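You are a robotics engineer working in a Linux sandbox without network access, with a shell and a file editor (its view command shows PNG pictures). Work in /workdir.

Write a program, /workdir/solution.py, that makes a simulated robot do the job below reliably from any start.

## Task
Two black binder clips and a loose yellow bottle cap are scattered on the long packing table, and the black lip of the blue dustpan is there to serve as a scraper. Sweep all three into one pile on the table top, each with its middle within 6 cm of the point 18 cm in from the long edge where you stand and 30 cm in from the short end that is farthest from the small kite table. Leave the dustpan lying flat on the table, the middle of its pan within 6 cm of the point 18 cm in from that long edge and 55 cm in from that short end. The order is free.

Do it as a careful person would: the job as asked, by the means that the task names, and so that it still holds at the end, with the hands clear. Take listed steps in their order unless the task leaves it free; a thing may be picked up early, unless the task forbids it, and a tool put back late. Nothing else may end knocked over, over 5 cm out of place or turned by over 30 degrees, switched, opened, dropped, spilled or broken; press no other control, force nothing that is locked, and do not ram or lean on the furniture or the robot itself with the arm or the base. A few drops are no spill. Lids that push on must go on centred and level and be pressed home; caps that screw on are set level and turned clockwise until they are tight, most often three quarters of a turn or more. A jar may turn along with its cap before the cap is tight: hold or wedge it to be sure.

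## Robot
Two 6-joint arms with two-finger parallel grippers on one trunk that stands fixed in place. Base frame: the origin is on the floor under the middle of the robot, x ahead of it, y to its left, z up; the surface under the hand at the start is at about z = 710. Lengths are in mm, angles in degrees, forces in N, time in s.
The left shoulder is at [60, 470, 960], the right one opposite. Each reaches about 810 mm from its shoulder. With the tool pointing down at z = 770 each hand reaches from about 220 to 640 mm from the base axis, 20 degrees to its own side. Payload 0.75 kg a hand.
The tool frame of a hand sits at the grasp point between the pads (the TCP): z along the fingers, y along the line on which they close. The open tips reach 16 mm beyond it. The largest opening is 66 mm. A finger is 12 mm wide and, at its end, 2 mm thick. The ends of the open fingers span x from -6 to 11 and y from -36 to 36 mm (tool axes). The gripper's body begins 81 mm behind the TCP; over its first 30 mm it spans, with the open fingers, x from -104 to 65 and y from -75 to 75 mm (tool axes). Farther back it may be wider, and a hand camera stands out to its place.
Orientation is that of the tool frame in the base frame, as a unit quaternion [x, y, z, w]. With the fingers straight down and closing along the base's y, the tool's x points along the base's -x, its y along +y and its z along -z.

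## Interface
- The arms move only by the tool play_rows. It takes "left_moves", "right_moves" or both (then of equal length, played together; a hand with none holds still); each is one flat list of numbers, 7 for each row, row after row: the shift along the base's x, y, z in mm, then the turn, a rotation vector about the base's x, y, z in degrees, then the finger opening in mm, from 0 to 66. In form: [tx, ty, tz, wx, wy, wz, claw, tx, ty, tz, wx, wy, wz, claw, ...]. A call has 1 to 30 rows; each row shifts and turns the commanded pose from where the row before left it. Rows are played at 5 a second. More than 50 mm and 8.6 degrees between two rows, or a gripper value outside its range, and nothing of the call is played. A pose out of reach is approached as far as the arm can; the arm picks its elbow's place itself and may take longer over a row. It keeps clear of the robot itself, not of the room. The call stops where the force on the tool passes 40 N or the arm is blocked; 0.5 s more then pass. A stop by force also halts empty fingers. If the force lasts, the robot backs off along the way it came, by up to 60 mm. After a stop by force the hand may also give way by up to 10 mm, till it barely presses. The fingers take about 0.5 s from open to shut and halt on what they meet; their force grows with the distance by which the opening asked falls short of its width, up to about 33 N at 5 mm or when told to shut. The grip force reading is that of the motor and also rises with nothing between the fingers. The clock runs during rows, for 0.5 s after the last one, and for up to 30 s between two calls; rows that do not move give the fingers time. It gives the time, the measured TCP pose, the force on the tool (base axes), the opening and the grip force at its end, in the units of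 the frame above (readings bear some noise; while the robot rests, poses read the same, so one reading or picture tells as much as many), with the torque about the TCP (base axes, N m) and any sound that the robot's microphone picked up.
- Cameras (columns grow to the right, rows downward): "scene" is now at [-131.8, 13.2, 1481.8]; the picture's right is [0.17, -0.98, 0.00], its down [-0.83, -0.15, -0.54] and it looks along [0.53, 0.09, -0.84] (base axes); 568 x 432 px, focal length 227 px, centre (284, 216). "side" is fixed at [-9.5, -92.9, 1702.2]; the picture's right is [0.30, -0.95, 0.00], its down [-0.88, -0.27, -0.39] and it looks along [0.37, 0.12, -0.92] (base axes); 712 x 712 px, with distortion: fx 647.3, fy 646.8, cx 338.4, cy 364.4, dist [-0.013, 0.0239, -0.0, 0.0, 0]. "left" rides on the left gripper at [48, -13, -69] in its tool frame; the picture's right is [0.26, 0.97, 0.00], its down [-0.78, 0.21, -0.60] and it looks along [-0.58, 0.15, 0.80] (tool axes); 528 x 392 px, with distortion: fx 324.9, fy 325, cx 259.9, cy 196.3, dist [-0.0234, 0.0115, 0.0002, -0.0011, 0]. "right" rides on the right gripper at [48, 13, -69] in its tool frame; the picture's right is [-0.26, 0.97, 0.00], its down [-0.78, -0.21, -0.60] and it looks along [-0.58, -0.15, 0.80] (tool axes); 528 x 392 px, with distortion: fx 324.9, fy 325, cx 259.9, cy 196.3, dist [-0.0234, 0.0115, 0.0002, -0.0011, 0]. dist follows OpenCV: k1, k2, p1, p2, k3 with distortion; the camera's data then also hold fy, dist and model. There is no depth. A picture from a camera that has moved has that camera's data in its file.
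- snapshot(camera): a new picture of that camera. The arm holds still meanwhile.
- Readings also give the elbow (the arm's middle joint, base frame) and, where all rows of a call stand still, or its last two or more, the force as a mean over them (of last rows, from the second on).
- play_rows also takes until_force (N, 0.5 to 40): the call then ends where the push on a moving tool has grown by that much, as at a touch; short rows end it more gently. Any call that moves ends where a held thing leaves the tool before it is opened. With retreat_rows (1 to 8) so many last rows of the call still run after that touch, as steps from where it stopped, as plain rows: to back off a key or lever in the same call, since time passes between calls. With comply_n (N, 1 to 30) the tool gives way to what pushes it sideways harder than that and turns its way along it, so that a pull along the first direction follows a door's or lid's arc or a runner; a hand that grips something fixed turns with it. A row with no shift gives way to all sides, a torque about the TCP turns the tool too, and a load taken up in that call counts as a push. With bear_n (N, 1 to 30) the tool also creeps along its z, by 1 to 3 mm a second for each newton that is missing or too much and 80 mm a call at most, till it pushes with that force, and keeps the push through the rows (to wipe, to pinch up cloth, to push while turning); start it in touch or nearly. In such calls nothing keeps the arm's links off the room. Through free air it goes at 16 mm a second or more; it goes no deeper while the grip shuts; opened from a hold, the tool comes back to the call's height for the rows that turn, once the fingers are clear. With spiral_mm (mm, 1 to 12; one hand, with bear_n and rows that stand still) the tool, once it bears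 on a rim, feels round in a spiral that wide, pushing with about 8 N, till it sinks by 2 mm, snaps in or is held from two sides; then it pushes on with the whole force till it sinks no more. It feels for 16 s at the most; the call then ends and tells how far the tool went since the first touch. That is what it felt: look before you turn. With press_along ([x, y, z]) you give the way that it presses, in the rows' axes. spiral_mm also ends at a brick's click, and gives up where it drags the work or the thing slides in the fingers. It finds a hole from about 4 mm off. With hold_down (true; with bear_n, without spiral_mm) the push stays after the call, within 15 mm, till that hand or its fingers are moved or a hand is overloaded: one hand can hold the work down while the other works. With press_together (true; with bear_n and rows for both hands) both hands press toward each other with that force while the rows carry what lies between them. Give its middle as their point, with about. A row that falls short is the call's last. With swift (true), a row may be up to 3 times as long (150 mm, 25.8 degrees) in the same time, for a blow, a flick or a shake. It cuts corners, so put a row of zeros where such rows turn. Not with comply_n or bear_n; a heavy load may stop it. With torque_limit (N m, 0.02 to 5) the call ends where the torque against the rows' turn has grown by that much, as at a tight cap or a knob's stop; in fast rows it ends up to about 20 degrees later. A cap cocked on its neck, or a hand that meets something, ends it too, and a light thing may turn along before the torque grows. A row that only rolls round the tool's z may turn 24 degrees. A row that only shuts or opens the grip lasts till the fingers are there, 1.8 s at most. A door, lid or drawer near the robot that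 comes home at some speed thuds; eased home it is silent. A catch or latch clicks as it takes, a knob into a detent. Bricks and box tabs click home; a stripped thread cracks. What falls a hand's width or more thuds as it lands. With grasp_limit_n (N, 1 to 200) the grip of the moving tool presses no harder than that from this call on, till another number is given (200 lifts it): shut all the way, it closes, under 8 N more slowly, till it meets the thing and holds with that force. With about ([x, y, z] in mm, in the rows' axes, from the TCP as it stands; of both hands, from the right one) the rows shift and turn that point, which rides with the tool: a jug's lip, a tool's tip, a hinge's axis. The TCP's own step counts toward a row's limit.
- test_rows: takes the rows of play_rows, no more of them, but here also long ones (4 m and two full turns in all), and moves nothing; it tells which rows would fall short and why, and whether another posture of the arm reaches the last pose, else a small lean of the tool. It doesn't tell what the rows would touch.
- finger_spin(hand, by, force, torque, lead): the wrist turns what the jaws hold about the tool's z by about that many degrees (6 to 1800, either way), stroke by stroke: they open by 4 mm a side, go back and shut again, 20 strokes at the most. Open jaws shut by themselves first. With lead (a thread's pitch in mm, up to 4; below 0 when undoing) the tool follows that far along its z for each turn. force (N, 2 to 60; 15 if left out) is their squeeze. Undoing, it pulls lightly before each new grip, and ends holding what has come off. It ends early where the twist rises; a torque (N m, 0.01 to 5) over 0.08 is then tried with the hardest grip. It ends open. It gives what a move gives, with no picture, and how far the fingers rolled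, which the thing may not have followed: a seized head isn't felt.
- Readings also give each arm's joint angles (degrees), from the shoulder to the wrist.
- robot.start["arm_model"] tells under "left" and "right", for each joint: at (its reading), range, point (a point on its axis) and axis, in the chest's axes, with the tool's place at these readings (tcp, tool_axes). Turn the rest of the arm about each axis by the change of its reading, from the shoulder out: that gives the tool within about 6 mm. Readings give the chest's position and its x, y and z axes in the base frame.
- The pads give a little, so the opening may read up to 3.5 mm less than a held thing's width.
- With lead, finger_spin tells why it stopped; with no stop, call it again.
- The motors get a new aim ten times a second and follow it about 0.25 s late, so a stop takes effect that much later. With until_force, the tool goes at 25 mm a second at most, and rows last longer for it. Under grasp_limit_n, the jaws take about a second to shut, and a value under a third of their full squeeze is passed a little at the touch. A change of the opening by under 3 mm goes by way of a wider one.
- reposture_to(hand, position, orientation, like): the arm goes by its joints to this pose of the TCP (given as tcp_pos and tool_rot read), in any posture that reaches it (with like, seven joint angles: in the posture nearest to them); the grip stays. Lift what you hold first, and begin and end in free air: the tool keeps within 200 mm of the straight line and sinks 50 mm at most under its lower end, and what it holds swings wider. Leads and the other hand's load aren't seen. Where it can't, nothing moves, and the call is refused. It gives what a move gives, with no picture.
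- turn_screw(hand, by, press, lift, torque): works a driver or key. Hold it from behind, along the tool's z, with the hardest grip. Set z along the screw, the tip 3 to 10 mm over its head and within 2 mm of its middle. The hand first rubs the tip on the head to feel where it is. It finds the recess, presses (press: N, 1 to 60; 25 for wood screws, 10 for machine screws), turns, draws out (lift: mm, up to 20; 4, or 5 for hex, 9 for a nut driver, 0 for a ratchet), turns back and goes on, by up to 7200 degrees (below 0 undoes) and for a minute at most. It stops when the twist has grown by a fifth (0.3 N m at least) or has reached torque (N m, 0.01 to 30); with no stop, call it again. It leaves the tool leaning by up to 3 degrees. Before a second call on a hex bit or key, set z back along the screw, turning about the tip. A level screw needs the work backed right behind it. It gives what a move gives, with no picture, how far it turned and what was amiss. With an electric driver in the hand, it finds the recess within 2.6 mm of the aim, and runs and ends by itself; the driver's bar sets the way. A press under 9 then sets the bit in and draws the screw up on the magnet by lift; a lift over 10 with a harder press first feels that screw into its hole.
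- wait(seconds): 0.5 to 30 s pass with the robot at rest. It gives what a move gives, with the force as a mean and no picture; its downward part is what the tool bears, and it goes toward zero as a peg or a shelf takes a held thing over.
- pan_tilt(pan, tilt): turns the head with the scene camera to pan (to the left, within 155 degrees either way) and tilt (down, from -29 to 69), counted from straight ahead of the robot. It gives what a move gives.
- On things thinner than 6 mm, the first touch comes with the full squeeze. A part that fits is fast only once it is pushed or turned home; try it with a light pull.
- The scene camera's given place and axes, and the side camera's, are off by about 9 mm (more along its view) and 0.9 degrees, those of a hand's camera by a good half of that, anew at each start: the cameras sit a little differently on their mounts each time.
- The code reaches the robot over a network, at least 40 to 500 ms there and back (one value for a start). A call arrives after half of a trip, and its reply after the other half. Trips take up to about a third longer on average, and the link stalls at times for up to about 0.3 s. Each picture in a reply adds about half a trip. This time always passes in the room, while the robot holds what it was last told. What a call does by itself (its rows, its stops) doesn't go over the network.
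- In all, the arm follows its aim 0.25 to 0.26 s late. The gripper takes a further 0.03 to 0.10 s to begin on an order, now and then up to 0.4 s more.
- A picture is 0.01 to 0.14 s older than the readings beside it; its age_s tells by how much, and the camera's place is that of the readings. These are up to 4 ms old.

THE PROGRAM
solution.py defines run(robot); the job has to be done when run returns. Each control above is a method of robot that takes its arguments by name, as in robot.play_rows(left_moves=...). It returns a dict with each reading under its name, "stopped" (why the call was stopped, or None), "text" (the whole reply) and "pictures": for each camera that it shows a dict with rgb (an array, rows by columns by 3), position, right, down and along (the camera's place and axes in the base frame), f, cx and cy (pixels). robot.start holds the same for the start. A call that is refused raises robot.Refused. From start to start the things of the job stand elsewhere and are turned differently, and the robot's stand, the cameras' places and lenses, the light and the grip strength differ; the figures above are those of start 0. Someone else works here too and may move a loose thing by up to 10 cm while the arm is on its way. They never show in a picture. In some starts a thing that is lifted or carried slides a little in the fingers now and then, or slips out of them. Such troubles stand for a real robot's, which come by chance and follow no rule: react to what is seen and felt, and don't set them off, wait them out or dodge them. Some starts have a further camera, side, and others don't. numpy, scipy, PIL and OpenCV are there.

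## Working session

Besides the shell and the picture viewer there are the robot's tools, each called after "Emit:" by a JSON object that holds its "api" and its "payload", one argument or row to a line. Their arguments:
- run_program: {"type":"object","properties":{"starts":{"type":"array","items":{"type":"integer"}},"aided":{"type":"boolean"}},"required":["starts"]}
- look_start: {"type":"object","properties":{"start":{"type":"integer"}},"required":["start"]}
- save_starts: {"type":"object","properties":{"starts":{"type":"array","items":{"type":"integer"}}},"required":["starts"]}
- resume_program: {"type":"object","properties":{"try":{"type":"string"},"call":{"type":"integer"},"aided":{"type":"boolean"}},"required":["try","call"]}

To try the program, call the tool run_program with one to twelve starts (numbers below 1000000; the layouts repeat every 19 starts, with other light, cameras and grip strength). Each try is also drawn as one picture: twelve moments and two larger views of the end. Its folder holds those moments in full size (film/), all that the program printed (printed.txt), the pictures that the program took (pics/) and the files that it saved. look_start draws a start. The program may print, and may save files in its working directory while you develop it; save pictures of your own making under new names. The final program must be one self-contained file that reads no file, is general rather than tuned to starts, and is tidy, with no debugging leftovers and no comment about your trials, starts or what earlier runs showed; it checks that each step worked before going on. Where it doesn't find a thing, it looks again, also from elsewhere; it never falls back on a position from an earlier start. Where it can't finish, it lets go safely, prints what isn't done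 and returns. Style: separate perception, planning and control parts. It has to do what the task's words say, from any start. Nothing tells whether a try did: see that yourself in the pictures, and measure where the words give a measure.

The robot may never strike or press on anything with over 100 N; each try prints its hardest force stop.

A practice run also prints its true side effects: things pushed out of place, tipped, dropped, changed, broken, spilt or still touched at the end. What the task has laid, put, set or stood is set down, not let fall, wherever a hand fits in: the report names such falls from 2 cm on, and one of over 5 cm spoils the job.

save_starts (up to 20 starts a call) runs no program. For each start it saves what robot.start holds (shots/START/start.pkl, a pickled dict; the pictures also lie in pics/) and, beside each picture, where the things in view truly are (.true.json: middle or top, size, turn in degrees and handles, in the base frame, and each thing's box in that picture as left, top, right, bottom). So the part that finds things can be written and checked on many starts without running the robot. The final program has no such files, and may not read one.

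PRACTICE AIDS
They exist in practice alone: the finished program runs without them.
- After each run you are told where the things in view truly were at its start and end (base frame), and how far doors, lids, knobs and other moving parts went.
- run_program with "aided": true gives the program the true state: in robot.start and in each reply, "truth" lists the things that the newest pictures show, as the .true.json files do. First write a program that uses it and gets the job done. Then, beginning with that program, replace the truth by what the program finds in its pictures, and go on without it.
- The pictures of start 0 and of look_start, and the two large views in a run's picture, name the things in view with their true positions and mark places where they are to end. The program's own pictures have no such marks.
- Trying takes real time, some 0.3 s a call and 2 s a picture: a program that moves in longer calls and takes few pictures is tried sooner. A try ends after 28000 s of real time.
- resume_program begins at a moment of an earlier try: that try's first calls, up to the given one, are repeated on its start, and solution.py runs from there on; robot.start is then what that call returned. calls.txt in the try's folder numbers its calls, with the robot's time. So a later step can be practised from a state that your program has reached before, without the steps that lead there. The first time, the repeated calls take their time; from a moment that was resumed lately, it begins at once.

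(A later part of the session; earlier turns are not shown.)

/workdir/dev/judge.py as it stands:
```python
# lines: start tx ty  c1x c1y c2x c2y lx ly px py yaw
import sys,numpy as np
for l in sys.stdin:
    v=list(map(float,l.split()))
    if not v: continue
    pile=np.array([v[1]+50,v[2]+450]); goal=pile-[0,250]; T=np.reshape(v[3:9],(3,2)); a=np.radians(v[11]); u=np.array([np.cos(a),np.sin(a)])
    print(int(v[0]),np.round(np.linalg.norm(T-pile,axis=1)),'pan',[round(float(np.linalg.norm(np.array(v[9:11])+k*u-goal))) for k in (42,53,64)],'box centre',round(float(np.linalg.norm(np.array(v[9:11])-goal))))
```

```bash
cd /workdir && python dev/judge.py <<E
7600 350 -310 399 169 394 119 377 141 394 -76 -62
7603 350 -310 402 149 419 120 376 130 387 -69 -61
7606 350 -210 399 255 431 213 376 223 379 35 -62
7607 300 -360 382 96 372 61 330 76 350 -111 -76
7610 300 -360 342 121 355 84 342 58 350 -114 -76
7611 350 -360 426 124 418 72 375 90 389 -123 -61
7612 350 -310 408 178 437 137 379 130 386 -67 -61
7618 350 -310 365 151 408 153 388 121 387 -68 -61
9500 350 -310 388 166 413 127 385 122 386 -67 -61
9508 350 -360 400 106 403 67 375 101 385 -120 -61
9516 300 -360 351 98 374 81 338 59 347 -111 -76
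9517 250 -310 341 133 338 104 288 136 329 -57 -104
E
for s in 7600 7606 7610; do echo == $s; grep -v '^ *[0-9]* *[0-9.]*     [lr] ' runs/022_start$s/dbg.txt | cut -c1-170; done
```

```text
7600 [29. 22. 23.] pan [14, 23, 33] box centre 35
7603 [ 9. 28. 26.] pan [9, 14, 23] box centre 43
7606 [15. 41. 29.] pan [8, 4, 15] box centre 50
7607 [33. 36. 24.] pan [13, 13, 20] box centre 49
7610 [32.  8. 33.] pan [11, 14, 22] box centre 46
7611 [43. 25. 25.] pan [9, 17, 28] box centre 39
7612 [39. 37. 23.] pan [9, 12, 21] box centre 45
7618 [37. 15. 22.] pan [9, 13, 23] box centre 44
9500 [29. 18. 23.] pan [9, 12, 21] box centre 45
9508 [16. 23. 27.] pan [6, 12, 23] box centre 43
9516 [ 8. 26. 33.] pan [11, 10, 18] box centre 49
9517 [42. 52. 13.] pan [22, 16, 16] box centre 60
== 7600
  5   9.2 TABLE pile (400.6,139.1) yaw 0.14
  6   9.2 SEEN cap(323,29):134 clip(492,38):136 clip(362,313):178
  6   9.2 PICK right lean 8 slide 0 pan lip (539,-247) yaw 3.9
  9  18.8   over (-1.6,1.8,-1.1) (-2.5,-1.3,7.2)
 17  31.6   hold (6.0,-1.2,-1.4) (-0.6,-0.0,-0.5) hinge 38.1
 17  31.6 SEEN cap(322,29):134 clip(492,38):136 clip(362,313):178
 17  31.6 SWEEP right drag (577,49)->(454,-28) yaw 32 pitch 31 skew 0 bank 0 score -17 exp (322,29) (416,-10) (362,313)
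 19  37.3   hold (-4.7,0.5,1.8) (-0.7,-0.4,-1.6) hinge 38.3
 26  48.8   hold (1.5,-0.9,-4.2) (0.2,0.1,2.1) hinge 42.2
 28  50.9   hold (1.9,0.9,-2.0) (-0.4,-0.3,-0.1) hinge 41.8
 28  50.9 SEEN cap(322,29):134 clip(404,-13):151 clip(362,313):178
 28  50.9 SWEEP right push (370,-72)->(366,111) yaw 91 pitch 39 skew 0 bank 0 score 172 exp (320,131) (401,125) (362,313)
 30  54.5   hold (-3.1,0.5,-3.2) (0.1,-2.3,0.6) hinge 40.9
 37  66.0   hold (-2.3,-1.4,5.6) (-0.0,1.6,-2.1) hinge 32.4
 39  67.8   hold (-1.3,-0.4,2.4) (0.0,0.5,-0.0) hinge 32.8
 39  67.8 SEEN cap(322,128):78 clip(362,313):178 clip(406,128):12
 39  67.8 LAY right lip (460,-213) yaw -60 lean 0 slide (0)
 41  75.7   hold (-0.6,-1.2,-0.8) (0.0,-0.0,0.5) hinge 35.5
 48  91.6 SEEN cap(323,128):78 clip(362,313):178 clip(406,128):12
 48  91.6 PICK left lean 16 slide 0 pan lip (467,-207) yaw -59.9
 51  96.4   over (-4.9,-2.3,-0.2) (-1.1,0.1,2.0)
 58 107.7   hold (-2.2,-4.4,4.2) (0.9,-1.5,0.4) hinge 42.1
 58 107.7 SEEN cap(322,128):78 clip(406,127):12 clip(362,313):178
 58 107.7 SWEEP left drag (318,381)->(345,172) yaw 97 pitch 39 skew 0 bank 0 score 166 exp (322,128) (406,127) (382,156)
 60 114.5   hold (-7.1,0.0,2.7) (0.2,-1.5,-0.7) hinge 43.1
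 67 126.6   hold (0.5,3.3,-1.3) (0.0,-0.0,0.7) hinge 43.2
 69 129.0   hold (-3.5,-2.0,3.8) (0.0,-0.1,-0.2) hinge 43.5
 69 129.0 SEEN cap(323,128):78 clip(380,144):20 clip(406,122):18
 69 129.0 SWEEP left drag (273,121)->(341,131) yaw -171 pitch 39 skew 0 bank 0 score 121 exp (377,136) (380,144) (406,122)
 72 140.5   hold (-2.0,1.1,-1.6) (-1.3,-0.2,-0.7) hinge 42.9
 79 150.0   hold (-2.8,2.2,0.8) (-0.8,-0.1,-0.1) hinge 43.6
 81 152.5   hold (-9.6,-1.1,5.5) (0.5,0.1,1.1) hinge 44.1
 81 152.5 SEEN cap(383,139):17 clip(407,120):19 clip(407,154):15
 81 152.5 LAY left lip (460,-213) yaw -60 lean 24 slide (0)
 83 157.7   hold (9.8,-10.0,4.5) (-0.3,0.5,1.5) hinge 44.5
 90 170.2 SEEN cap(383,139):17 clip(407,120):19 clip(407,154):15
 90 170.2 PRINT The clips and the cap are in the pile, and the dustpan lies at its place.
 90 170.2 END  pan middle (16,-9)
== 7606
  5   9.0 TABLE pile (401.9,238.1) yaw 0.20
  6   9.0 SEEN cap(322,129):135 clip(558,76):224 clip(321,380):163
  6   9.0 PICK right lean 8 slide 0 pan lip (534,-250) yaw 0.3
  9  18.2   over (1.8,-0.5,-2.6) (-2.2,-0.3,-1.7)
 16  28.7   hold (-2.8,-0.5,2.0) (-0.7,-0.0,-0.3) hinge 32.3
 16  28.7 SEEN cap(322,129):135 clip(558,76):224 clip(321,380):163
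 16  28.7 LAY right lip (462,-210) yaw -60 lean 0 slide (0)
 18  35.8   hold (-2.5,-1.4,2.0) (0.6,-1.0,-0.2) hinge 32.9
 25  50.7 SEEN cap(322,129):135 clip(558,76):224 clip(321,381):163
 25  50.7 PICK left lean 16 slide 0 pan lip (470,-205) yaw -59.8
 28  55.3   over (1.3,5.4,-3.8) (1.8,-0.2,-0.7)
 35  65.5   hold (-4.7,-1.9,6.0) (0.9,-1.6,1.7) hinge 36.2
 37  68.7   hold (-1.3,-0.9,2.9) (0.3,-0.5,-0.2) hinge 35.7
 37  68.7 SEEN cap(322,128):135 clip(321,380):163 clip(558,76):225
 37  68.7 SWEEP left drag (285,443)->(385,268) yaw 119 pitch 39 skew 0 bank 0 score 164 exp (322,128) (395,250) (558,76)
 39  75.8   hold (-0.6,-5.4,-1.8) (0.2,-0.4,-1.2) hinge 36.4
 46  87.6   hold (3.8,4.4,-3.8) (0.5,-0.9,1.0) hinge 31.5
 48  89.4   hold (0.4,-2.2,0.5) (-0.2,0.4,-0.1) hinge 32.1
 48  89.4 SEEN cap(322,129):135 clip(558,76):224 clip(408,248):11
 48  89.4 SWEEP left drag (587,-4)->(407,183) yaw -46 pitch 31 skew 0 bank 0 score 154 exp (307,144) (416,224) (408,248)
 50  96.1   hold (-6.0,2.4,4.1) (-1.0,1.0,1.4) hinge 32.1
 57 109.3   hold (4.0,-2.6,-1.0) (0.3,-0.3,-1.5) hinge 32.6
 59 111.2   hold (-6.3,1.3,5.3) (0.5,-0.6,1.1) hinge 33.5
 59 111.2 SEEN cap(314,139):132 clip(405,218):19 clip(403,272):33
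 59 111.2 SWEEP left drag (281,101)->(362,193) yaw -131 pitch 39 skew 0 bank 0 score 149 exp (386,220) (405,218) (403,272)
 61 115.3   hold (12.0,3.1,-7.8) (1.0,1.1,-0.5) hinge 30.8
 68 126.0   hold (0.7,-0.4,-2.1) (-0.2,-0.2,-0.4) hinge 27.6
 70 128.0   hold (-2.7,-2.1,3.7) (-1.5,-1.7,-0.2) hinge 28.5
 70 128.0 SEEN cap(391,218):22 clip(405,273):35 clip(422,220):26
 70 128.0 SWEEP left drag (347,330)->(370,266) yaw 109 pitch 39 skew 0 bank 0 score 91 exp (391,218) (410,259) (422,220)
 73 137.9   hold (-4.4,-2.9,0.2) (0.4,-1.0,-0.6) hinge 29.0
 80 148.1   hold (4.4,1.0,-1.8) (-0.1,0.3,0.2) hinge 26.3
 82 150.0   hold (0.1,0.1,-3.4) (-0.2,0.6,0.5) hinge 26.8
 82 150.0 SEEN cap(390,217):24 clip(422,205):38 clip(409,254):16
 82 150.0 SWEEP left drag (432,133)->(422,203) yaw -81 pitch 39 skew 0 bank 0 score 100 exp (387,234) (419,223) (409,254)
 85 158.2   hold (0.0,4.0,4.1) (-0.0,0.1,0.3) hinge 27.3
 92 168.5   hold (-2.6,0.0,-0.9) (-0.1,0.5,-0.6) hinge 25.5
 94 170.3   hold (-0.3,-0.4,1.2) (0.0,-0.1,0.2) hinge 26.9
 94 170.3 SEEN cap(388,235):14 clip(418,251):20 clip(406,300):62
 94 170.3 LAY left lip (462,-114) yaw -60 lean 8 slide (0)
 96 175.6   hold (0.0,-0.4,-1.1) (0.1,-0.1,0.2) hinge 28.3
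103 187.6 SEEN cap(388,235):13 clip(418,251):20 clip(406,301):62
103 187.6 PICK left lean 8 slide 0 pan lip (461,-116) yaw -61.4
106 193.1   over (2.7,4.3,-1.1) (1.9,0.2,-0.8)
113 203.6   hold (-1.7,-4.7,4.2) (0.6,-1.2,1.5) hinge 39.7
113 203.6 SEEN cap(388,235):14 clip(418,250):20 clip(406,301):62
113 203.6 SWEEP left push (351,363)->(344,275) yaw -94 pitch 47 skew 0 bank 0 score 100 exp (388,235) (418,250) (403,258)
115 208.0   hold (-3.9,-6.2,-1.2) (-0.0,-0.6,-0.7) hinge 39.4
122 217.2   hold (2.4,0.1,1.1) (-0.1,-2.0,-0.3) hinge 39.2
122 217.2 SEEN cap(379,222):28 clip(418,224):21 clip(399,267):28
122 217.2 LAY left lip (462,-114) yaw -60 lean 8 slide (0)
124 221.1   hold (3.0,1.7,3.2) (0.5,-1.0,1.0) hinge 42.0
131 233.3 SEEN cap(379,222):28 clip(399,267):29 clip(420,223):23
131 233.3 PRINT The clips and the cap are in the pile, and the dustpan lies at its place.
131 233.3 END  pan middle (1,0)
== 7610
  5   8.9 TABLE pile (355.8,87.6) yaw 0.20
  6   8.9 SEEN cap(272,-23):138 clip(462,-33):160 clip(378,175):90
  6   8.9 PICK right lean 8 slide 35 pan lip (321,-412) yaw -93.6
  9  19.3   over (-2.9,3.7,0.3) (1.7,2.8,3.0)
 16  30.1   hold (-9.9,7.8,-10.7) (0.0,0.3,0.5) hinge 53.5
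 16  30.1 SEEN cap(271,-23):138 clip(462,-33):160 clip(378,175):90
 16  30.1 SWEEP right push (503,-80)->(370,70) yaw 110 pitch 39 skew -21 bank 0 score 134 exp (271,-23) (376,86) (378,175)
 19  41.0   hold (-2.3,-17.3,-2.2) (1.3,-3.3,0.9) hinge 60.9
 19  41.0 PRINT Trying again: the dustpan has slid in the fingers
 21  42.8   hold (7.1,-5.7,-8.9) (0.1,-0.4,1.3) hinge 60.2
 21  42.8 SEEN cap(271,-23):138 clip(462,-34):161 clip(378,175):90
 21  42.8 LAY right lip (357,-312) yaw -90 lean 8 slide (0)
 24  52.1   hold (-10.7,13.0,3.6) (-0.0,2.7,-2.6) hinge 73.0
 31  66.9 SEEN cap(271,-23):138 clip(462,-34):161 clip(378,175):90
 31  66.9 PICK right lean 8 slide 0 pan lip (362,-315) yaw -90.7
 34  74.7   over (-3.5,1.8,1.8) (1.8,3.1,3.2)
 42  86.0   hold (-4.2,-8.5,4.2) (-0.0,-1.5,2.0) hinge 40.2
 42  86.0 SEEN cap(272,-23):138 clip(462,-33):160 clip(378,175):90
 42  86.0 SWEEP right push (446,-140)->(326,13) yaw 138 pitch 47 skew 11 bank 0 score 132 exp (269,-21) (365,77) (378,175)
 45  99.3   hold (-2.5,1.6,-3.6) (0.5,-0.4,1.4) hinge 40.4
 52 109.7   hold (0.5,2.8,-2.6) (0.5,-0.5,-0.1) hinge 39.4
 52 109.7 SEEN cap(269,-20):138 clip(370,82):15 clip(379,175):90
 52 109.7 SWEEP right drag (218,-47)->(321,-63) yaw 171 pitch 47 skew 0 bank 0 score 1 exp (358,-34) (370,82) (379,175)
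 54 115.2   hold (-1.8,-0.2,2.5) (0.5,-0.1,-1.4) hinge 38.5
 61 124.9   hold (0.9,-1.9,0.6) (0.5,-0.1,0.6) hinge 38.1
 63 127.0   hold (2.7,-2.6,-2.3) (0.3,-0.0,-0.5) hinge 37.7
 63 127.0 SEEN cap(359,-36):123 clip(370,82):15 clip(379,175):90
 63 127.0 SWEEP right push (359,-71)->(357,43) yaw 91 pitch 47 skew 0 bank 0 score 148 exp (356,64) (370,82) (379,175)
 65 132.5   hold (-1.0,8.8,2.2) (0.0,-0.3,0.3) hinge 41.8
 72 141.9   hold (1.9,-2.6,-0.9) (0.0,-0.7,1.3) hinge 41.5
 72 141.9 SEEN cap(349,65):23 clip(375,87):18 clip(379,175):90
 72 141.9 LAY right lip (504,-214) yaw -45 lean 8 slide (0)
 74 150.4   hold (1.0,-9.2,-6.1) (-3.2,3.1,-1.8) hinge 43.0
 81 164.5 SEEN cap(349,65):23 clip(375,87):18 clip(378,175):90
 81 164.5 PICK left lean 24 slide 0 pan lip (501,-214) yaw -47.3
 84 169.1   over (-6.5,-4.1,0.4) (1.3,-1.9,-4.4)
 90 178.6 PRINT Trying again: the left arm stopped: stopped in row 10 (left hand): the held thing left the tool; the commanded pose is now the measured one
 94 184.4 SEEN cap(350,65):23 clip(379,175):90 clip(375,86):19
 94 184.4 PICK left lean 24 slide 0 pan lip (503,-216) yaw -46.9
 97 189.0   over (-5.4,-4.8,0.2) (1.3,-1.9,-4.4)
104 198.7   hold (0.5,-1.7,0.9) (0.8,-0.9,1.2) hinge 42.9
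104 198.7 SEEN cap(349,65):23 clip(375,87):18 clip(378,175):90
104 198.7 SWEEP left push (332,273)->(290,164) yaw -122 pitch 47 skew -11 bank 0 score 88 exp (349,65) (375,87) (349,111)
106 203.1   hold (-7.4,0.3,5.3) (-1.1,-1.8,-1.9) hinge 42.0
113 212.3   hold (3.2,1.2,1.0) (-0.1,-0.1,0.8) hinge 36.6
113 212.3 SEEN cap(345,56):32 clip(366,77):14 clip(353,104):16
113 212.3 LAY left lip (387,-276) yaw -75 lean 24 slide (0)
115 216.2   hold (-4.3,-2.3,1.0) (0.2,-0.7,1.4) hinge 45.0
122 227.5 SEEN cap(347,60):29 clip(366,77):15 clip(352,104):16
122 227.5 PRINT The clips and the cap are in the pile, and the dustpan lies at its place.
122 227.5 END  pan middle (4,0)
```

Emit:
{"api": "run_program", "payload": {
  "starts": [9501,9502,9503,9504,9505,9506,9507,9509,9510,9511,9512,9513]
}}

```text
start 9501: the program ran to its end; ended at 179 s after 101 calls; force stops 0; side effects: none; picture: runs/023_start9501/film.png
truly, at the start (base frame, mm): binder clip middle [241.0, 77.0, 718.0], turned -7.0 degrees; packing table front top [300.0, -410.0, 710.0], turned -90.0 degrees; binder clip middle [473.0, -76.0, 718.0], turned -43.0 degrees; lid middle [270.0, -70.0, 717.0], turned -90.0 degrees; dustpan middle [405.0, -322.0, 742.0], turned -88.0 degrees
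truly, at the end (base frame, mm): binder clip middle [347.0, 74.0, 718.0], turned 19.0 degrees; packing table front top [300.0, -410.0, 710.0], turned -90.0 degrees; binder clip middle [398.0, 43.0, 718.0], turned -81.0 degrees; lid middle [355.0, 2.0, 717.0], turned -76.0 degrees; dustpan middle [355.0, -165.0, 742.0], turned -75.0 degrees
The clips and the cap are in the pile, and the dustpan lies at its place.

start 9502: the program ran to its end; ended at 159 s after 92 calls; force stops 0; side effects: none; picture: runs/023_start9502/film.png
truly, at the start (base frame, mm): binder clip middle [337.0, 146.0, 718.0], turned 130.0 degrees; packing table front top [350.0, -410.0, 710.0], turned -90.0 degrees; binder clip middle [545.0, -66.0, 718.0], turned -130.0 degrees; lid middle [320.0, -70.0, 717.0], turned -90.0 degrees; dustpan middle [316.0, -332.0, 742.0], turned 86.0 degrees
truly, at the end (base frame, mm): binder clip middle [397.0, 65.0, 718.0], turned 95.0 degrees; packing table front top [350.0, -410.0, 710.0], turned -90.0 degrees; binder clip middle [424.0, 22.0, 718.0], turned -111.0 degrees; lid middle [384.0, 34.0, 717.0], turned -82.0 degrees; dustpan middle [392.0, -146.0, 742.0], turned -60.0 degrees
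The clips and the cap are in the pile, and the dustpan lies at its place.

start 9503: the program ran to its end; ended at 209 s after 90 calls; force stops 0; side effects: none; picture: runs/023_start9503/film.png
truly, at the start (base frame, mm): binder clip middle [442.0, 338.0, 718.0], turned 169.0 degrees; packing table front top [350.0, -310.0, 710.0], turned -90.0 degrees; binder clip middle [524.0, -85.0, 718.0], turned 110.0 degrees; lid middle [320.0, 30.0, 717.0], turned -90.0 degrees; dustpan middle [333.0, -236.0, 742.0], turned -86.0 degrees
truly, at the end (base frame, mm): binder clip middle [402.0, 144.0, 718.0], turned 173.0 degrees; packing table front top [350.0, -310.0, 710.0], turned -90.0 degrees; binder clip middle [421.0, 116.0, 718.0], turned 153.0 degrees; lid middle [375.0, 129.0, 717.0], turned -84.0 degrees; dustpan middle [386.0, -68.0, 742.0], turned -60.0 degrees
The clips and the cap are in the pile, and the dustpan lies at its place.

start 9504: the program ran to its end; ended at 176 s after 98 calls; force stops 0; side effects: none; picture: runs/023_start9504/film.png
truly, at the start (base frame, mm): binder clip middle [417.0, 196.0, 718.0], turned 90.0 degrees; packing table front top [300.0, -360.0, 710.0], turned -90.0 degrees; binder clip middle [478.0, -105.0, 718.0], turned 163.0 degrees; lid middle [270.0, -20.0, 717.0], turned -90.0 degrees; dustpan middle [322.0, -336.0, 742.0], turned -179.0 degrees
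truly, at the end (base frame, mm): binder clip middle [371.0, 125.0, 718.0], turned 21.0 degrees; packing table front top [300.0, -360.0, 710.0], turned -90.0 degrees; binder clip middle [353.0, 71.0, 718.0], turned 144.0 degrees; lid middle [328.0, 77.0, 717.0], turned -94.0 degrees; dustpan middle [360.0, -110.0, 742.0], turned -75.0 degrees
Trying again: the left arm stopped: stopped in row 11 (left hand): the held thing left the tool; the commanded pose is now the measured one
The clips and the cap are in the pile, and the dustpan lies at its place.

start 9505: the program ran to its end; ended at 164 s after 81 calls; force stops 0; side effects: none; picture: runs/023_start9505/film.png
truly, at the start (base frame, mm): binder clip middle [340.0, 313.0, 718.0], turned -51.0 degrees; packing table front top [350.0, -310.0, 710.0], turned -90.0 degrees; binder clip middle [509.0, 136.0, 718.0], turned 68.0 degrees; lid middle [320.0, 30.0, 717.0], turned -90.0 degrees; dustpan middle [393.0, -301.0, 742.0], turned 88.0 degrees
truly, at the end (base frame, mm): binder clip middle [394.0, 173.0, 718.0], turned -52.0 degrees; packing table front top [350.0, -310.0, 710.0], turned -90.0 degrees; binder clip middle [411.0, 135.0, 718.0], turned 80.0 degrees; lid middle [388.0, 116.0, 717.0], turned -96.0 degrees; dustpan middle [389.0, -73.0, 742.0], turned -61.0 degrees
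The clips and the cap are in the pile, and the dustpan lies at its place.

start 9506: the program ran to its end; ended at 156 s after 82 calls; force stops 0; side effects: none; picture: runs/023_start9506/film.png
truly, at the start (base frame, mm): binder clip middle [314.0, 371.0, 718.0], turned 152.0 degrees; packing table front top [350.0, -210.0, 710.0], turned -90.0 degrees; binder clip middle [545.0, 71.0, 718.0], turned 111.0 degrees; lid middle [320.0, 130.0, 717.0], turned -90.0 degrees; dustpan middle [365.0, -252.0, 742.0], turned 0.0 degrees
truly, at the end (base frame, mm): binder clip middle [403.0, 256.0, 718.0], turned 147.0 degrees; packing table front top [350.0, -210.0, 710.0], turned -90.0 degrees; binder clip middle [405.0, 211.0, 718.0], turned 133.0 degrees; lid middle [382.0, 220.0, 717.0], turned -84.0 degrees; dustpan middle [382.0, 33.0, 742.0], turned -63.0 degrees
The clips and the cap are in the pile, and the dustpan lies at its place.

start 9507: the program ran to its end; ended at 131 s after 75 calls; force stops 0; side effects: none; picture: runs/023_start9507/film.png
truly, at the start (base frame, mm): binder clip middle [422.0, 299.0, 718.0], turned 134.0 degrees; packing table front top [300.0, -360.0, 710.0], turned -90.0 degrees; binder clip middle [447.0, 51.0, 718.0], turned -39.0 degrees; lid middle [270.0, -20.0, 717.0], turned -90.0 degrees; dustpan middle [313.0, -286.0, 742.0], turned -93.0 degrees
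truly, at the end (base frame, mm): binder clip middle [367.0, 100.0, 718.0], turned 156.0 degrees; packing table front top [300.0, -360.0, 710.0], turned -90.0 degrees; binder clip middle [371.0, 74.0, 718.0], turned -25.0 degrees; lid middle [330.0, 60.0, 717.0], turned -100.0 degrees; dustpan middle [337.0, -116.0, 742.0], turned -62.0 degrees
The clips and the cap are in the pile, and the dustpan lies at its place.

start 9509: the program ran to its end; ended at 150 s after 76 calls; force stops 0; side effects: none; picture: runs/023_start9509/film.png
truly, at the start (base frame, mm): binder clip middle [251.0, 206.0, 718.0], turned 111.0 degrees; packing table front top [350.0, -360.0, 710.0], turned -90.0 degrees; binder clip middle [527.0, -92.0, 718.0], turned -167.0 degrees; lid middle [320.0, -20.0, 717.0], turned -90.0 degrees; dustpan middle [339.0, -379.0, 742.0], turned 87.0 degrees
truly, at the end (base frame, mm): binder clip middle [390.0, 110.0, 718.0], turned 127.0 degrees; packing table front top [350.0, -360.0, 710.0], turned -90.0 degrees; binder clip middle [415.0, 81.0, 718.0], turned 136.0 degrees; lid middle [377.0, 73.0, 717.0], turned -100.0 degrees; dustpan middle [390.0, -119.0, 742.0], turned -60.0 degrees
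The clips and the cap are in the pile, and the dustpan lies at its place.

start 9510: the program ran to its end; ended at 135 s after 76 calls; force stops 0; side effects: none; picture: runs/023_start9510/film.png
truly, at the start (base frame, mm): binder clip middle [369.0, 190.0, 718.0], turned 43.0 degrees; packing table front top [300.0, -360.0, 710.0], turned -90.0 degrees; binder clip middle [456.0, -19.0, 718.0], turned 33.0 degrees; lid middle [270.0, -20.0, 717.0], turned -90.0 degrees; dustpan middle [332.0, -244.0, 742.0], turned -93.0 degrees
truly, at the end (base frame, mm): binder clip middle [339.0, 118.0, 718.0], turned 53.0 degrees; packing table front top [300.0, -360.0, 710.0], turned -90.0 degrees; binder clip middle [350.0, 76.0, 718.0], turned 45.0 degrees; lid middle [324.0, 70.0, 717.0], turned -98.0 degrees; dustpan middle [349.0, -115.0, 742.0], turned -76.0 degrees
The clips and the cap are in the pile, and the dustpan lies at its place.

start 9511: the program ran to its end; ended at 126 s after 78 calls; force stops 0; side effects: none; picture: runs/023_start9511/film.png
truly, at the start (base frame, mm): binder clip middle [442.0, 304.0, 718.0], turned -114.0 degrees; packing table front top [350.0, -360.0, 710.0], turned -90.0 degrees; binder clip middle [511.0, 4.0, 718.0], turned -143.0 degrees; lid middle [320.0, -20.0, 717.0], turned -90.0 degrees; dustpan middle [410.0, -368.0, 742.0], turned 90.0 degrees
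truly, at the end (base frame, mm): binder clip middle [423.0, 123.0, 718.0], turned -64.0 degrees; packing table front top [350.0, -360.0, 710.0], turned -90.0 degrees; binder clip middle [416.0, 72.0, 718.0], turned -158.0 degrees; lid middle [376.0, 87.0, 717.0], turned -80.0 degrees; dustpan middle [387.0, -121.0, 742.0], turned -61.0 degrees
The clips and the cap are in the pile, and the dustpan lies at its place.

start 9512: the program ran to its end; ended at 165 s after 77 calls; force stops 0; side effects: none; picture: runs/023_start9512/film.png
truly, at the start (base frame, mm): binder clip middle [403.0, 292.0, 718.0], turned 21.0 degrees; packing table front top [350.0, -310.0, 710.0], turned -90.0 degrees; binder clip middle [550.0, -76.0, 718.0], turned -99.0 degrees; lid middle [320.0, 30.0, 717.0], turned -90.0 degrees; dustpan middle [314.0, -385.0, 742.0], turned 91.0 degrees
truly, at the end (base frame, mm): binder clip middle [405.0, 171.0, 718.0], turned 56.0 degrees; packing table front top [350.0, -310.0, 710.0], turned -90.0 degrees; binder clip middle [432.0, 127.0, 718.0], turned -79.0 degrees; lid middle [380.0, 128.0, 717.0], turned -86.0 degrees; dustpan middle [383.0, -68.0, 742.0], turned -61.0 degrees
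The clips and the cap are in the pile, and the dustpan lies at its place.

start 9513: the program ran to its end; ended at 162 s after 83 calls; force stops 0; side effects: none; picture: runs/023_start9513/film.png
truly, at the start (base frame, mm): binder clip middle [328.0, 354.0, 718.0], turned -65.0 degrees; packing table front top [350.0, -310.0, 710.0], turned -90.0 degrees; binder clip middle [520.0, 10.0, 718.0], turned 152.0 degrees; lid middle [320.0, 30.0, 717.0], turned -90.0 degrees; dustpan middle [328.0, -326.0, 742.0], turned 89.0 degrees
truly, at the end (base frame, mm): binder clip middle [421.0, 175.0, 718.0], turned -40.0 degrees; packing table front top [350.0, -310.0, 710.0], turned -90.0 degrees; binder clip middle [416.0, 115.0, 718.0], turned 164.0 degrees; lid middle [385.0, 119.0, 717.0], turned -98.0 degrees; dustpan middle [384.0, -68.0, 742.0], turned -60.0 degrees
The clips and the cap are in the pile, and the dustpan lies at its place.
```

Emit:
{"api": "run_program", "payload": {
  "starts": [9514,9515,9518,190001,190002,190004,190006,190008,190009,190014,190016,190017]
}}

```text
start 9514: the program ran to its end; ended at 184 s after 91 calls; force stops 0; side effects: none; picture: runs/024_start9514/film.png
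truly, at the start (base frame, mm): binder clip middle [291.0, 272.0, 718.0], turned -4.0 degrees; packing table front top [350.0, -410.0, 710.0], turned -90.0 degrees; binder clip middle [538.0, -103.0, 718.0], turned 72.0 degrees; lid middle [320.0, -70.0, 717.0], turned -90.0 degrees; dustpan middle [402.0, -348.0, 742.0], turned 2.0 degrees
truly, at the end (base frame, mm): binder clip middle [391.0, 77.0, 718.0], turned 66.0 degrees; packing table front top [350.0, -410.0, 710.0], turned -90.0 degrees; binder clip middle [401.0, 39.0, 718.0], turned 53.0 degrees; lid middle [375.0, 30.0, 717.0], turned -82.0 degrees; dustpan middle [368.0, -144.0, 742.0], turned -62.0 degrees
The clips and the cap are in the pile, and the dustpan lies at its place.

start 9515: the program ran to its end; ended at 142 s after 90 calls; force stops 0; side effects: none; picture: runs/024_start9515/film.png
truly, at the start (base frame, mm): binder clip middle [320.0, 249.0, 718.0], turned -121.0 degrees; packing table front top [400.0, -260.0, 710.0], turned -90.0 degrees; binder clip middle [544.0, 106.0, 718.0], turned 41.0 degrees; lid middle [370.0, 80.0, 717.0], turned -90.0 degrees; dustpan middle [439.0, -210.0, 742.0], turned 1.0 degrees
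truly, at the end (base frame, mm): binder clip middle [476.0, 222.0, 718.0], turned -74.0 degrees; packing table front top [400.0, -260.0, 710.0], turned -90.0 degrees; binder clip middle [452.0, 186.0, 718.0], turned 18.0 degrees; lid middle [423.0, 202.0, 717.0], turned -61.0 degrees; dustpan middle [434.0, -15.0, 742.0], turned -60.0 degrees
The clips and the cap are in the pile, and the dustpan lies at its place.

start 9518: the program ran to its end; ended at 177 s after 105 calls; force stops 0; side effects: none; picture: runs/024_start9518/film.png
truly, at the start (base frame, mm): binder clip middle [287.0, 258.0, 718.0], turned 78.0 degrees; packing table front top [350.0, -310.0, 710.0], turned -90.0 degrees; binder clip middle [515.0, 29.0, 718.0], turned -5.0 degrees; lid middle [320.0, 30.0, 717.0], turned -90.0 degrees; dustpan middle [403.0, -266.0, 742.0], turned -177.0 degrees
truly, at the end (base frame, mm): binder clip middle [362.0, 142.0, 718.0], turned 96.0 degrees; packing table front top [350.0, -310.0, 710.0], turned -90.0 degrees; binder clip middle [402.0, 136.0, 718.0], turned 15.0 degrees; lid middle [354.0, 119.0, 717.0], turned -94.0 degrees; dustpan middle [384.0, -99.0, 742.0], turned -62.0 degrees
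The clips and the cap are in the pile, and the dustpan lies at its place.

start 190001: the program ran to its end; ended at 173 s after 98 calls; force stops 0; side effects: none; picture: runs/024_start190001/film.png
truly, at the start (base frame, mm): binder clip middle [241.0, 77.0, 718.0], turned -7.0 degrees; packing table front top [300.0, -410.0, 710.0], turned -90.0 degrees; binder clip middle [473.0, -76.0, 718.0], turned -42.0 degrees; lid middle [270.0, -70.0, 717.0], turned -90.0 degrees; dustpan middle [405.0, -322.0, 742.0], turned -88.0 degrees
truly, at the end (base frame, mm): binder clip middle [340.0, 45.0, 718.0], turned 6.0 degrees; packing table front top [300.0, -410.0, 710.0], turned -90.0 degrees; binder clip middle [396.0, 42.0, 718.0], turned -80.0 degrees; lid middle [355.0, 4.0, 717.0], turned -105.0 degrees; dustpan middle [345.0, -157.0, 742.0], turned -76.0 degrees
The clips and the cap are in the pile, and the dustpan lies at its place.

start 190002: the program ran to its end; ended at 150 s after 90 calls; force stops 0; side effects: none; picture: runs/024_start190002/film.png
truly, at the start (base frame, mm): binder clip middle [337.0, 146.0, 718.0], turned 130.0 degrees; packing table front top [350.0, -410.0, 710.0], turned -90.0 degrees; binder clip middle [545.0, -66.0, 718.0], turned -131.0 degrees; lid middle [320.0, -70.0, 717.0], turned -90.0 degrees; dustpan middle [316.0, -332.0, 742.0], turned 86.0 degrees
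truly, at the end (base frame, mm): binder clip middle [379.0, 31.0, 718.0], turned 120.0 degrees; packing table front top [350.0, -410.0, 710.0], turned -90.0 degrees; binder clip middle [438.0, 24.0, 718.0], turned -126.0 degrees; lid middle [398.0, 6.0, 717.0], turned -99.0 degrees; dustpan middle [385.0, -148.0, 742.0], turned -60.0 degrees
The clips and the cap are in the pile, and the dustpan lies at its place.

start 190004: the program ran to its end; ended at 149 s after 74 calls; force stops 0; side effects: none; picture: runs/024_start190004/film.png
truly, at the start (base frame, mm): binder clip middle [417.0, 196.0, 718.0], turned 90.0 degrees; packing table front top [300.0, -360.0, 710.0], turned -90.0 degrees; binder clip middle [478.0, -105.0, 718.0], turned 163.0 degrees; lid middle [270.0, -20.0, 717.0], turned -90.0 degrees; dustpan middle [322.0, -336.0, 742.0], turned -179.0 degrees
truly, at the end (base frame, mm): binder clip middle [352.0, 121.0, 718.0], turned 50.0 degrees; packing table front top [300.0, -360.0, 710.0], turned -90.0 degrees; binder clip middle [349.0, 68.0, 718.0], turned 143.0 degrees; lid middle [323.0, 78.0, 717.0], turned -84.0 degrees; dustpan middle [357.0, -109.0, 742.0], turned -75.0 degrees
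The clips and the cap are in the pile, and the dustpan lies at its place.

start 190006: the program ran to its end; ended at 152 s after 81 calls; force stops 0; side effects: none; picture: runs/024_start190006/film.png
truly, at the start (base frame, mm): binder clip middle [314.0, 371.0, 718.0], turned 152.0 degrees; packing table front top [350.0, -210.0, 710.0], turned -90.0 degrees; binder clip middle [545.0, 71.0, 718.0], turned 111.0 degrees; lid middle [320.0, 130.0, 717.0], turned -90.0 degrees; dustpan middle [365.0, -252.0, 742.0], turned 0.0 degrees
truly, at the end (base frame, mm): binder clip middle [404.0, 258.0, 718.0], turned 155.0 degrees; packing table front top [350.0, -210.0, 710.0], turned -90.0 degrees; binder clip middle [410.0, 214.0, 718.0], turned 142.0 degrees; lid middle [386.0, 220.0, 717.0], turned -83.0 degrees; dustpan middle [378.0, 40.0, 742.0], turned -63.0 degrees
The clips and the cap are in the pile, and the dustpan lies at its place.

start 190008: the program ran to its end; ended at 251 s after 124 calls; force stops 0; side effects: none; picture: runs/024_start190008/film.png
truly, at the start (base frame, mm): binder clip middle [335.0, 329.0, 718.0], turned -160.0 degrees; packing table front top [350.0, -360.0, 710.0], turned -90.0 degrees; binder clip middle [551.0, -63.0, 718.0], turned 34.0 degrees; lid middle [320.0, -20.0, 717.0], turned -90.0 degrees; dustpan middle [401.0, -320.0, 742.0], turned -3.0 degrees
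truly, at the end (base frame, mm): binder clip middle [403.0, 63.0, 718.0], turned -160.0 degrees; packing table front top [350.0, -360.0, 710.0], turned -90.0 degrees; binder clip middle [430.0, 57.0, 718.0], turned 167.0 degrees; lid middle [377.0, 49.0, 717.0], turned -101.0 degrees; dustpan middle [396.0, -129.0, 742.0], turned -62.0 degrees
The clips and the cap are in the pile, and the dustpan lies at its place.

start 190009: the program ran to its end; ended at 156 s after 77 calls; force stops 0; side effects: none; picture: runs/024_start190009/film.png
truly, at the start (base frame, mm): binder clip middle [251.0, 206.0, 718.0], turned 111.0 degrees; packing table front top [350.0, -360.0, 710.0], turned -90.0 degrees; binder clip middle [527.0, -92.0, 718.0], turned -167.0 degrees; lid middle [320.0, -20.0, 717.0], turned -90.0 degrees; dustpan middle [339.0, -379.0, 742.0], turned 87.0 degrees
truly, at the end (base frame, mm): binder clip middle [382.0, 105.0, 718.0], turned 136.0 degrees; packing table front top [350.0, -360.0, 710.0], turned -90.0 degrees; binder clip middle [413.0, 85.0, 718.0], turned 131.0 degrees; lid middle [375.0, 66.0, 717.0], turned -99.0 degrees; dustpan middle [389.0, -117.0, 742.0], turned -60.0 degrees
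The clips and the cap are in the pile, and the dustpan lies at its place.

start 190014: the program ran to its end; ended at 175 s after 91 calls; force stops 0; side effects: none; picture: runs/024_start190014/film.png
truly, at the start (base frame, mm): binder clip middle [291.0, 272.0, 718.0], turned -4.0 degrees; packing table front top [350.0, -410.0, 710.0], turned -90.0 degrees; binder clip middle [538.0, -103.0, 718.0], turned 72.0 degrees; lid middle [320.0, -70.0, 717.0], turned -90.0 degrees; dustpan middle [402.0, -348.0, 742.0], turned 2.0 degrees
truly, at the end (base frame, mm): binder clip middle [388.0, 79.0, 718.0], turned 68.0 degrees; packing table front top [350.0, -410.0, 710.0], turned -90.0 degrees; binder clip middle [398.0, 37.0, 718.0], turned 44.0 degrees; lid middle [374.0, 29.0, 717.0], turned -82.0 degrees; dustpan middle [379.0, -143.0, 742.0], turned -62.0 degrees
The clips and the cap are in the pile, and the dustpan lies at its place.

start 190016: the program ran to its end; ended at 301 s after 137 calls; force stops 0; side effects: none; picture: runs/024_start190016/film.png
truly, at the start (base frame, mm): binder clip middle [252.0, 314.0, 718.0], turned 153.0 degrees; packing table front top [300.0, -360.0, 710.0], turned -90.0 degrees; binder clip middle [494.0, 98.0, 718.0], turned 104.0 degrees; lid middle [270.0, -20.0, 717.0], turned -90.0 degrees; dustpan middle [309.0, -394.0, 742.0], turned 90.0 degrees
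truly, at the end (base frame, mm): binder clip middle [341.0, 106.0, 718.0], turned 151.0 degrees; packing table front top [300.0, -360.0, 710.0], turned -90.0 degrees; binder clip middle [359.0, 68.0, 718.0], turned 80.0 degrees; lid middle [319.0, 58.0, 717.0], turned -70.0 degrees; dustpan middle [351.0, -110.0, 742.0], turned -75.0 degrees
Trying again: the dustpan is not where it was seen
The clips and the cap are in the pile, and the dustpan lies at its place.

start 190017: the program ran to its end; ended at 199 s after 123 calls; force stops 0; side effects: none; picture: runs/024_start190017/film.png
truly, at the start (base frame, mm): binder clip middle [335.0, 320.0, 718.0], turned 134.0 degrees; packing table front top [250.0, -310.0, 710.0], turned -90.0 degrees; binder clip middle [403.0, 6.0, 718.0], turned -74.0 degrees; lid middle [220.0, 30.0, 717.0], turned -90.0 degrees; dustpan middle [310.0, -318.0, 742.0], turned 90.0 degrees
truly, at the end (base frame, mm): binder clip middle [325.0, 155.0, 718.0], turned -138.0 degrees; packing table front top [250.0, -310.0, 710.0], turned -90.0 degrees; binder clip middle [331.0, 116.0, 718.0], turned -121.0 degrees; lid middle [287.0, 133.0, 717.0], turned -88.0 degrees; dustpan middle [330.0, -57.0, 742.0], turned -104.0 degrees
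Trying again: the dustpan is not where it was seen
The clips and the cap are in the pile, and the dustpan lies at its place.
```

```bash
cd /workdir && python dev/judge.py <<E
9501 300 -410 347 74 398 43 355 2 355 -165 -75
9502 350 -410 397 65 424 22 384 34 392 -146 -60
9503 350 -310 402 144 421 116 375 129 386 -68 -60
9504 300 -360 371 125 353 71 328 77 360 -110 -75
9505 350 -310 394 173 411 135 388 116 389 -73 -61
9506 350 -210 403 256 405 211 382 220 382 33 -63
9507 300 -360 367 100 371 74 330 60 337 -116 -62
9509 350 -360 390 110 415 81 377 73 390 -119 -60
9510 300 -360 339 118 350 76 324 70 349 -115 -76
9511 350 -360 423 123 416 72 376 87 387 -121 -61
9512 350 -310 405 171 432 127 380 128 383 -68 -61
9513 350 -310 421 175 416 115 385 119 384 -68 -60
9514 350 -410 391 77 401 39 375 30 368 -144 -62
9515 400 -260 476 222 452 186 423 202 434 -15 -60
9518 350 -310 362 142 402 136 354 119 384 -99 -62
190001 300 -410 340 45 396 42 355 4 345 -157 -76
190002 350 -410 379 31 438 24 398 6 385 -148 -60
190004 300 -360 352 121 349 68 323 78 357 -109 -75
190006 350 -210 404 258 410 214 386 220 378 40 -63
190008 350 -360 403 63 430 57 377 49 396 -129 -62
190009 350 -360 382 105 413 85 375 66 389 -117 -60
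190014 350 -410 388 79 398 37 374 29 379 -143 -62
190016 300 -360 341 106 359 68 319 58 351 -110 -75
190017 250 -310 325 155 331 116 287 133 330 -57 -104
E
for s in 9518 190016 190017; do echo == $s; grep -v '^ *[0-9]* *[0-9.]*     [lr] ' runs/024_start$s/dbg.txt | grep -v ' hold ' | cut -c1-170; done
```

```text
9501 [34. 48. 38.] pan [16, 20, 27] box centre 45
9502 [25. 30. 17.] pan [31, 26, 25] box centre 64
9503 [ 4. 32. 27.] pan [9, 13, 22] box centre 44
9504 [41. 19. 26.] pan [23, 24, 29] box centre 51
9505 [34. 12. 27.] pan [9, 17, 28] box centre 39
9506 [16. 29. 27.] pan [6, 7, 18] box centre 47
9507 [20. 26. 36.] pan [10, 12, 21] box centre 46
9509 [22. 17. 29.] pan [12, 17, 26] box centre 42
9510 [30. 14. 33.] pan [10, 13, 22] box centre 45
9511 [40. 24. 24.] pan [8, 15, 25] box centre 41
9512 [31. 35. 23.] pan [6, 10, 20] box centre 45
9513 [41. 30. 26.] pan [8, 11, 21] box centre 45
9514 [38.  1. 27.] pan [31, 20, 10] box centre 73
9515 [41.  4. 30.] pan [10, 11, 19] box centre 48
9518 [38.  4. 51.] pan [26, 37, 48] box centre 19
190001 [11. 46. 36.] pan [13, 8, 14] box centre 53
190002 [23. 41. 34.] pan [26, 20, 18] box centre 64
190004 [31. 22. 30.] pan [21, 21, 26] box centre 51
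190006 [18. 28. 24.] pan [13, 3, 10] box centre 55
190008 [27. 45. 47.] pan [17, 26, 36] box centre 31
190009 [23. 14. 35.] pan [12, 16, 24] box centre 44
190014 [41.  4. 28.] pan [30, 21, 14] box centre 70
190016 [18. 24. 45.] pan [15, 15, 21] box centre 50
190017 [29. 39. 15.] pan [23, 17, 17] box centre 61
== 9518
  5   8.7 TABLE pile (400.3,138.2) yaw 0.34
  6   8.7 SEEN cap(322,28):135 clip(301,250):149 clip(510,13):166
  6   8.7 PICK right lean 0 slide 0 pan lip (230,-273) yaw -177.4
  9  15.8   over (-3.2,1.4,-1.2) (-0.1,-2.0,2.0)
 16  26.1 SEEN cap(322,28):135 clip(301,250):149 clip(511,13):166
 16  26.1 LAY right lip (370,-262) yaw -90 lean 0 slide (0)
 26  55.1 SEEN cap(322,28):135 clip(301,250):149 clip(511,13):167
 26  55.1 PICK left lean 24 slide 0 pan lip (368,-251) yaw -91.1
 29  59.7   over (-1.6,3.5,-3.8) (1.5,-0.1,1.1)
 38  71.2 SEEN cap(322,28):135 clip(511,14):166 clip(301,250):149
 38  71.2 SWEEP left drag (293,-12)->(369,94) yaw -125 pitch 39 skew 0 bank 0 score 155 exp (390,124) (511,14) (301,250)
 49  84.8 SEEN cap(391,122):18 clip(511,13):166 clip(301,250):149
 49  84.8 SWEEP left drag (573,-43)->(416,99) yaw -63 pitch 31 skew -21 bank 0 score 153 exp (386,129) (413,123) (301,250)
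 60 100.9 SEEN cap(363,135):37 clip(389,119):21 clip(301,250):149
 60 100.9 SWEEP left drag (288,322)->(402,179) yaw 117 pitch 47 skew -11 bank 0 score 146 exp (369,125) (389,119) (376,145)
 72 120.2 SEEN cap(366,121):38 clip(386,144):14 clip(397,90):48
 72 120.2 SWEEP left drag (391,17)->(397,98) yaw -94 pitch 39 skew 0 bank 0 score 112 exp (367,136) (386,144) (399,118)
 84 139.2 SEEN cap(367,140):33 clip(404,133):6 clip(382,172):38
 84 139.2 SWEEP left drag (340,241)->(347,171) yaw 95 pitch 39 skew 0 bank 0 score 93 exp (367,137) (404,133) (384,154)
 96 157.4 SEEN cap(358,118):47 clip(376,141):24 clip(400,120):18
 96 157.4 LAY left lip (461,-246) yaw -60 lean 24 slide (0)
105 176.9 SEEN cap(358,118):46 clip(377,139):22 clip(402,119):18
105 176.9 PRINT The clips and the cap are in the pile, and the dustpan lies at its place.
105 176.9 END  pan middle (4,-33)
== 190016
  5   9.2 TABLE pile (353.4,88.8) yaw 0.15
  6   9.2 SEEN cap(272,-21):136 clip(259,324):253 clip(507,100):154
  6   9.2 PICK right lean 8 slide 35 pan lip (310,-222) yaw 89.4
  9  19.3   over (-2.1,1.0,-1.5) (1.0,0.7,-5.1)
 16  31.1 SEEN cap(272,-21):136 clip(259,324):253 clip(507,100):154
 16  31.1 LAY right lip (354,-279) yaw -90 lean 8 slide (0)
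 26  61.7 SEEN cap(271,-21):137 clip(259,324):253 clip(507,100):154
 26  61.7 PICK left lean 24 slide 0 pan lip (357,-273) yaw -90.6
 28  68.9 PRINT Trying again: the dustpan is not where it was seen
 30  72.6 SEEN cap(272,-21):136 clip(259,324):253 clip(507,100):154
 30  72.6 PICK right lean 8 slide 35 pan lip (302,-340) yaw -90.5
 33  83.1   over (2.1,1.6,-1.5) (-1.3,-0.5,-5.1)
 40  94.5 SEEN cap(272,-21):137 clip(259,324):253 clip(507,100):154
 40  94.5 SWEEP right drag (227,1)->(320,-46) yaw 153 pitch 39 skew 0 bank 0 score -17 exp (352,-62) (259,324) (507,100)
 52 122.2 SEEN cap(352,-63):151 clip(259,324):253 clip(507,100):154
 52 122.2 SWEEP right push (351,-98)->(353,50) yaw 89 pitch 47 skew 0 bank 0 score 169 exp (353,71) (259,324) (507,100)
 63 140.4 SEEN cap(357,65):24 clip(259,324):253 clip(507,100):154
 63 140.4 LAY right lip (385,-275) yaw -75 lean 8 slide (0)
 72 169.3 SEEN cap(357,65):23 clip(259,324):253 clip(507,100):154
 72 169.3 PICK left lean 24 slide 0 pan lip (390,-267) yaw -75.9
 75 176.6   over (1.5,8.3,0.0) (-0.3,0.6,-0.7)
 84 189.8 SEEN cap(357,65):24 clip(507,100):154 clip(259,324):252
 84 189.8 SWEEP left drag (186,303)->(328,275) yaw 179 pitch 39 skew 11 bank 0 score 44 exp (357,65) (507,100) (348,311)
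 95 212.3 SEEN cap(357,65):24 clip(363,309):219 clip(507,101):154
 95 212.3 SWEEP left drag (335,372)->(314,112) yaw 106 pitch 47 skew 21 bank 0 score 166 exp (357,65) (368,108) (507,101)
107 242.0 SEEN cap(356,64):24 clip(361,110):22 clip(506,98):152
107 242.0 SWEEP left push (501,166)->(460,85) yaw -116 pitch 39 skew 0 bank 0 score -93 exp (356,64) (361,110) (486,58)
117 262.7 SEEN cap(356,64):24 clip(489,55):139 clip(361,110):22
117 262.7 SWEEP left drag (542,-27)->(368,-15) yaw -15 pitch 39 skew -11 bank 5 score 87 exp (353,65) (370,70) (361,110)
128 284.2 SEEN cap(321,57):45 clip(374,64):32 clip(347,117):28
128 284.2 LAY left lip (385,-275) yaw -75 lean 24 slide (0)
137 300.9 SEEN cap(320,59):45 clip(347,117):29 clip(374,64):31
137 300.9 PRINT The clips and the cap are in the pile, and the dustpan lies at its place.
137 300.9 END  pan middle (10,3)
== 190017
  5   8.8 TABLE pile (308.7,137.8) yaw 0.33
  7   8.8 SEEN clip(346,327):192 clip(385,1):157 cap(215,23):147
  7   8.8 PICK right lean 8 slide 35 pan lip (310,-146) yaw 90.0
 10  15.7   over (-0.2,0.8,0.3) (1.1,0.5,0.7)
 13  19.0 PRINT Trying again: the dustpan is not where it was seen
 16  21.6 SEEN clip(346,327):192 clip(385,1):156 cap(215,24):147
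 16  21.6 PICK right lean 8 slide 35 pan lip (292,-208) yaw 92.2
 19  28.1   over (0.0,2.3,0.2) (1.2,0.3,0.5)
 27  38.6 SEEN clip(346,327):192 clip(385,0):157 cap(215,22):149
 27  38.6 SWEEP right push (416,-54)->(319,117) yaw 98 pitch 39 skew -21 bank 0 score 149 exp (346,327) (328,132) (215,22)
 39  56.5 SEEN clip(346,327):192 clip(329,128):22 cap(213,23):149
 39  56.5 LAY right lip (342,-262) yaw -90 lean 8 slide (0)
 50  87.1 SEEN clip(346,327):192 clip(329,129):22 cap(212,24):149
 50  87.1 PICK left lean 24 slide 0 pan lip (344,-252) yaw -91.2
 53  94.4   over (-1.1,0.4,0.5) (-1.2,-0.0,2.2)
 64 108.1 SEEN clip(346,327):192 clip(329,128):22
 70 113.5 SEEN clip(346,327):192 clip(329,128):22
 70 113.5 SWEEP left drag (413,392)->(389,169) yaw 83 pitch 39 skew 0 bank 5 score 97 exp (327,155) (329,128)
 82 135.0 SEEN clip(335,155):31 clip(325,99):42 cap(212,32):142
 82 135.0 SWEEP left drag (236,-71)->(313,40) yaw -135 pitch 31 skew -11 bank 0 score 231 exp (335,155) (325,99) (293,120)
 94 158.2 SEEN cap(289,119):27 clip(335,154):31 clip(324,99):42
 94 158.2 SWEEP left drag (360,26)->(359,101) yaw -89 pitch 39 skew 0 bank 0 score 97 exp (289,136) (335,154) (324,121)
105 170.6 SEEN cap(289,131):20 clip(330,131):22 clip(342,181):54
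105 170.6 SWEEP left push (371,249)->(309,198) yaw -151 pitch 47 skew -11 bank 0 score 92 exp (289,131) (330,131) (314,161)
114 182.9 SEEN cap(290,131):19 clip(312,163):25 clip(317,123):16
114 182.9 LAY left lip (280,-226) yaw -105 lean 24 slide (70)
123 198.9 SEEN cap(290,131):19 clip(312,163):25 clip(317,123):16
123 198.9 PRINT The clips and the cap are in the pile, and the dustpan lies at its place.
123 198.9 END  pan middle (8,6)
```

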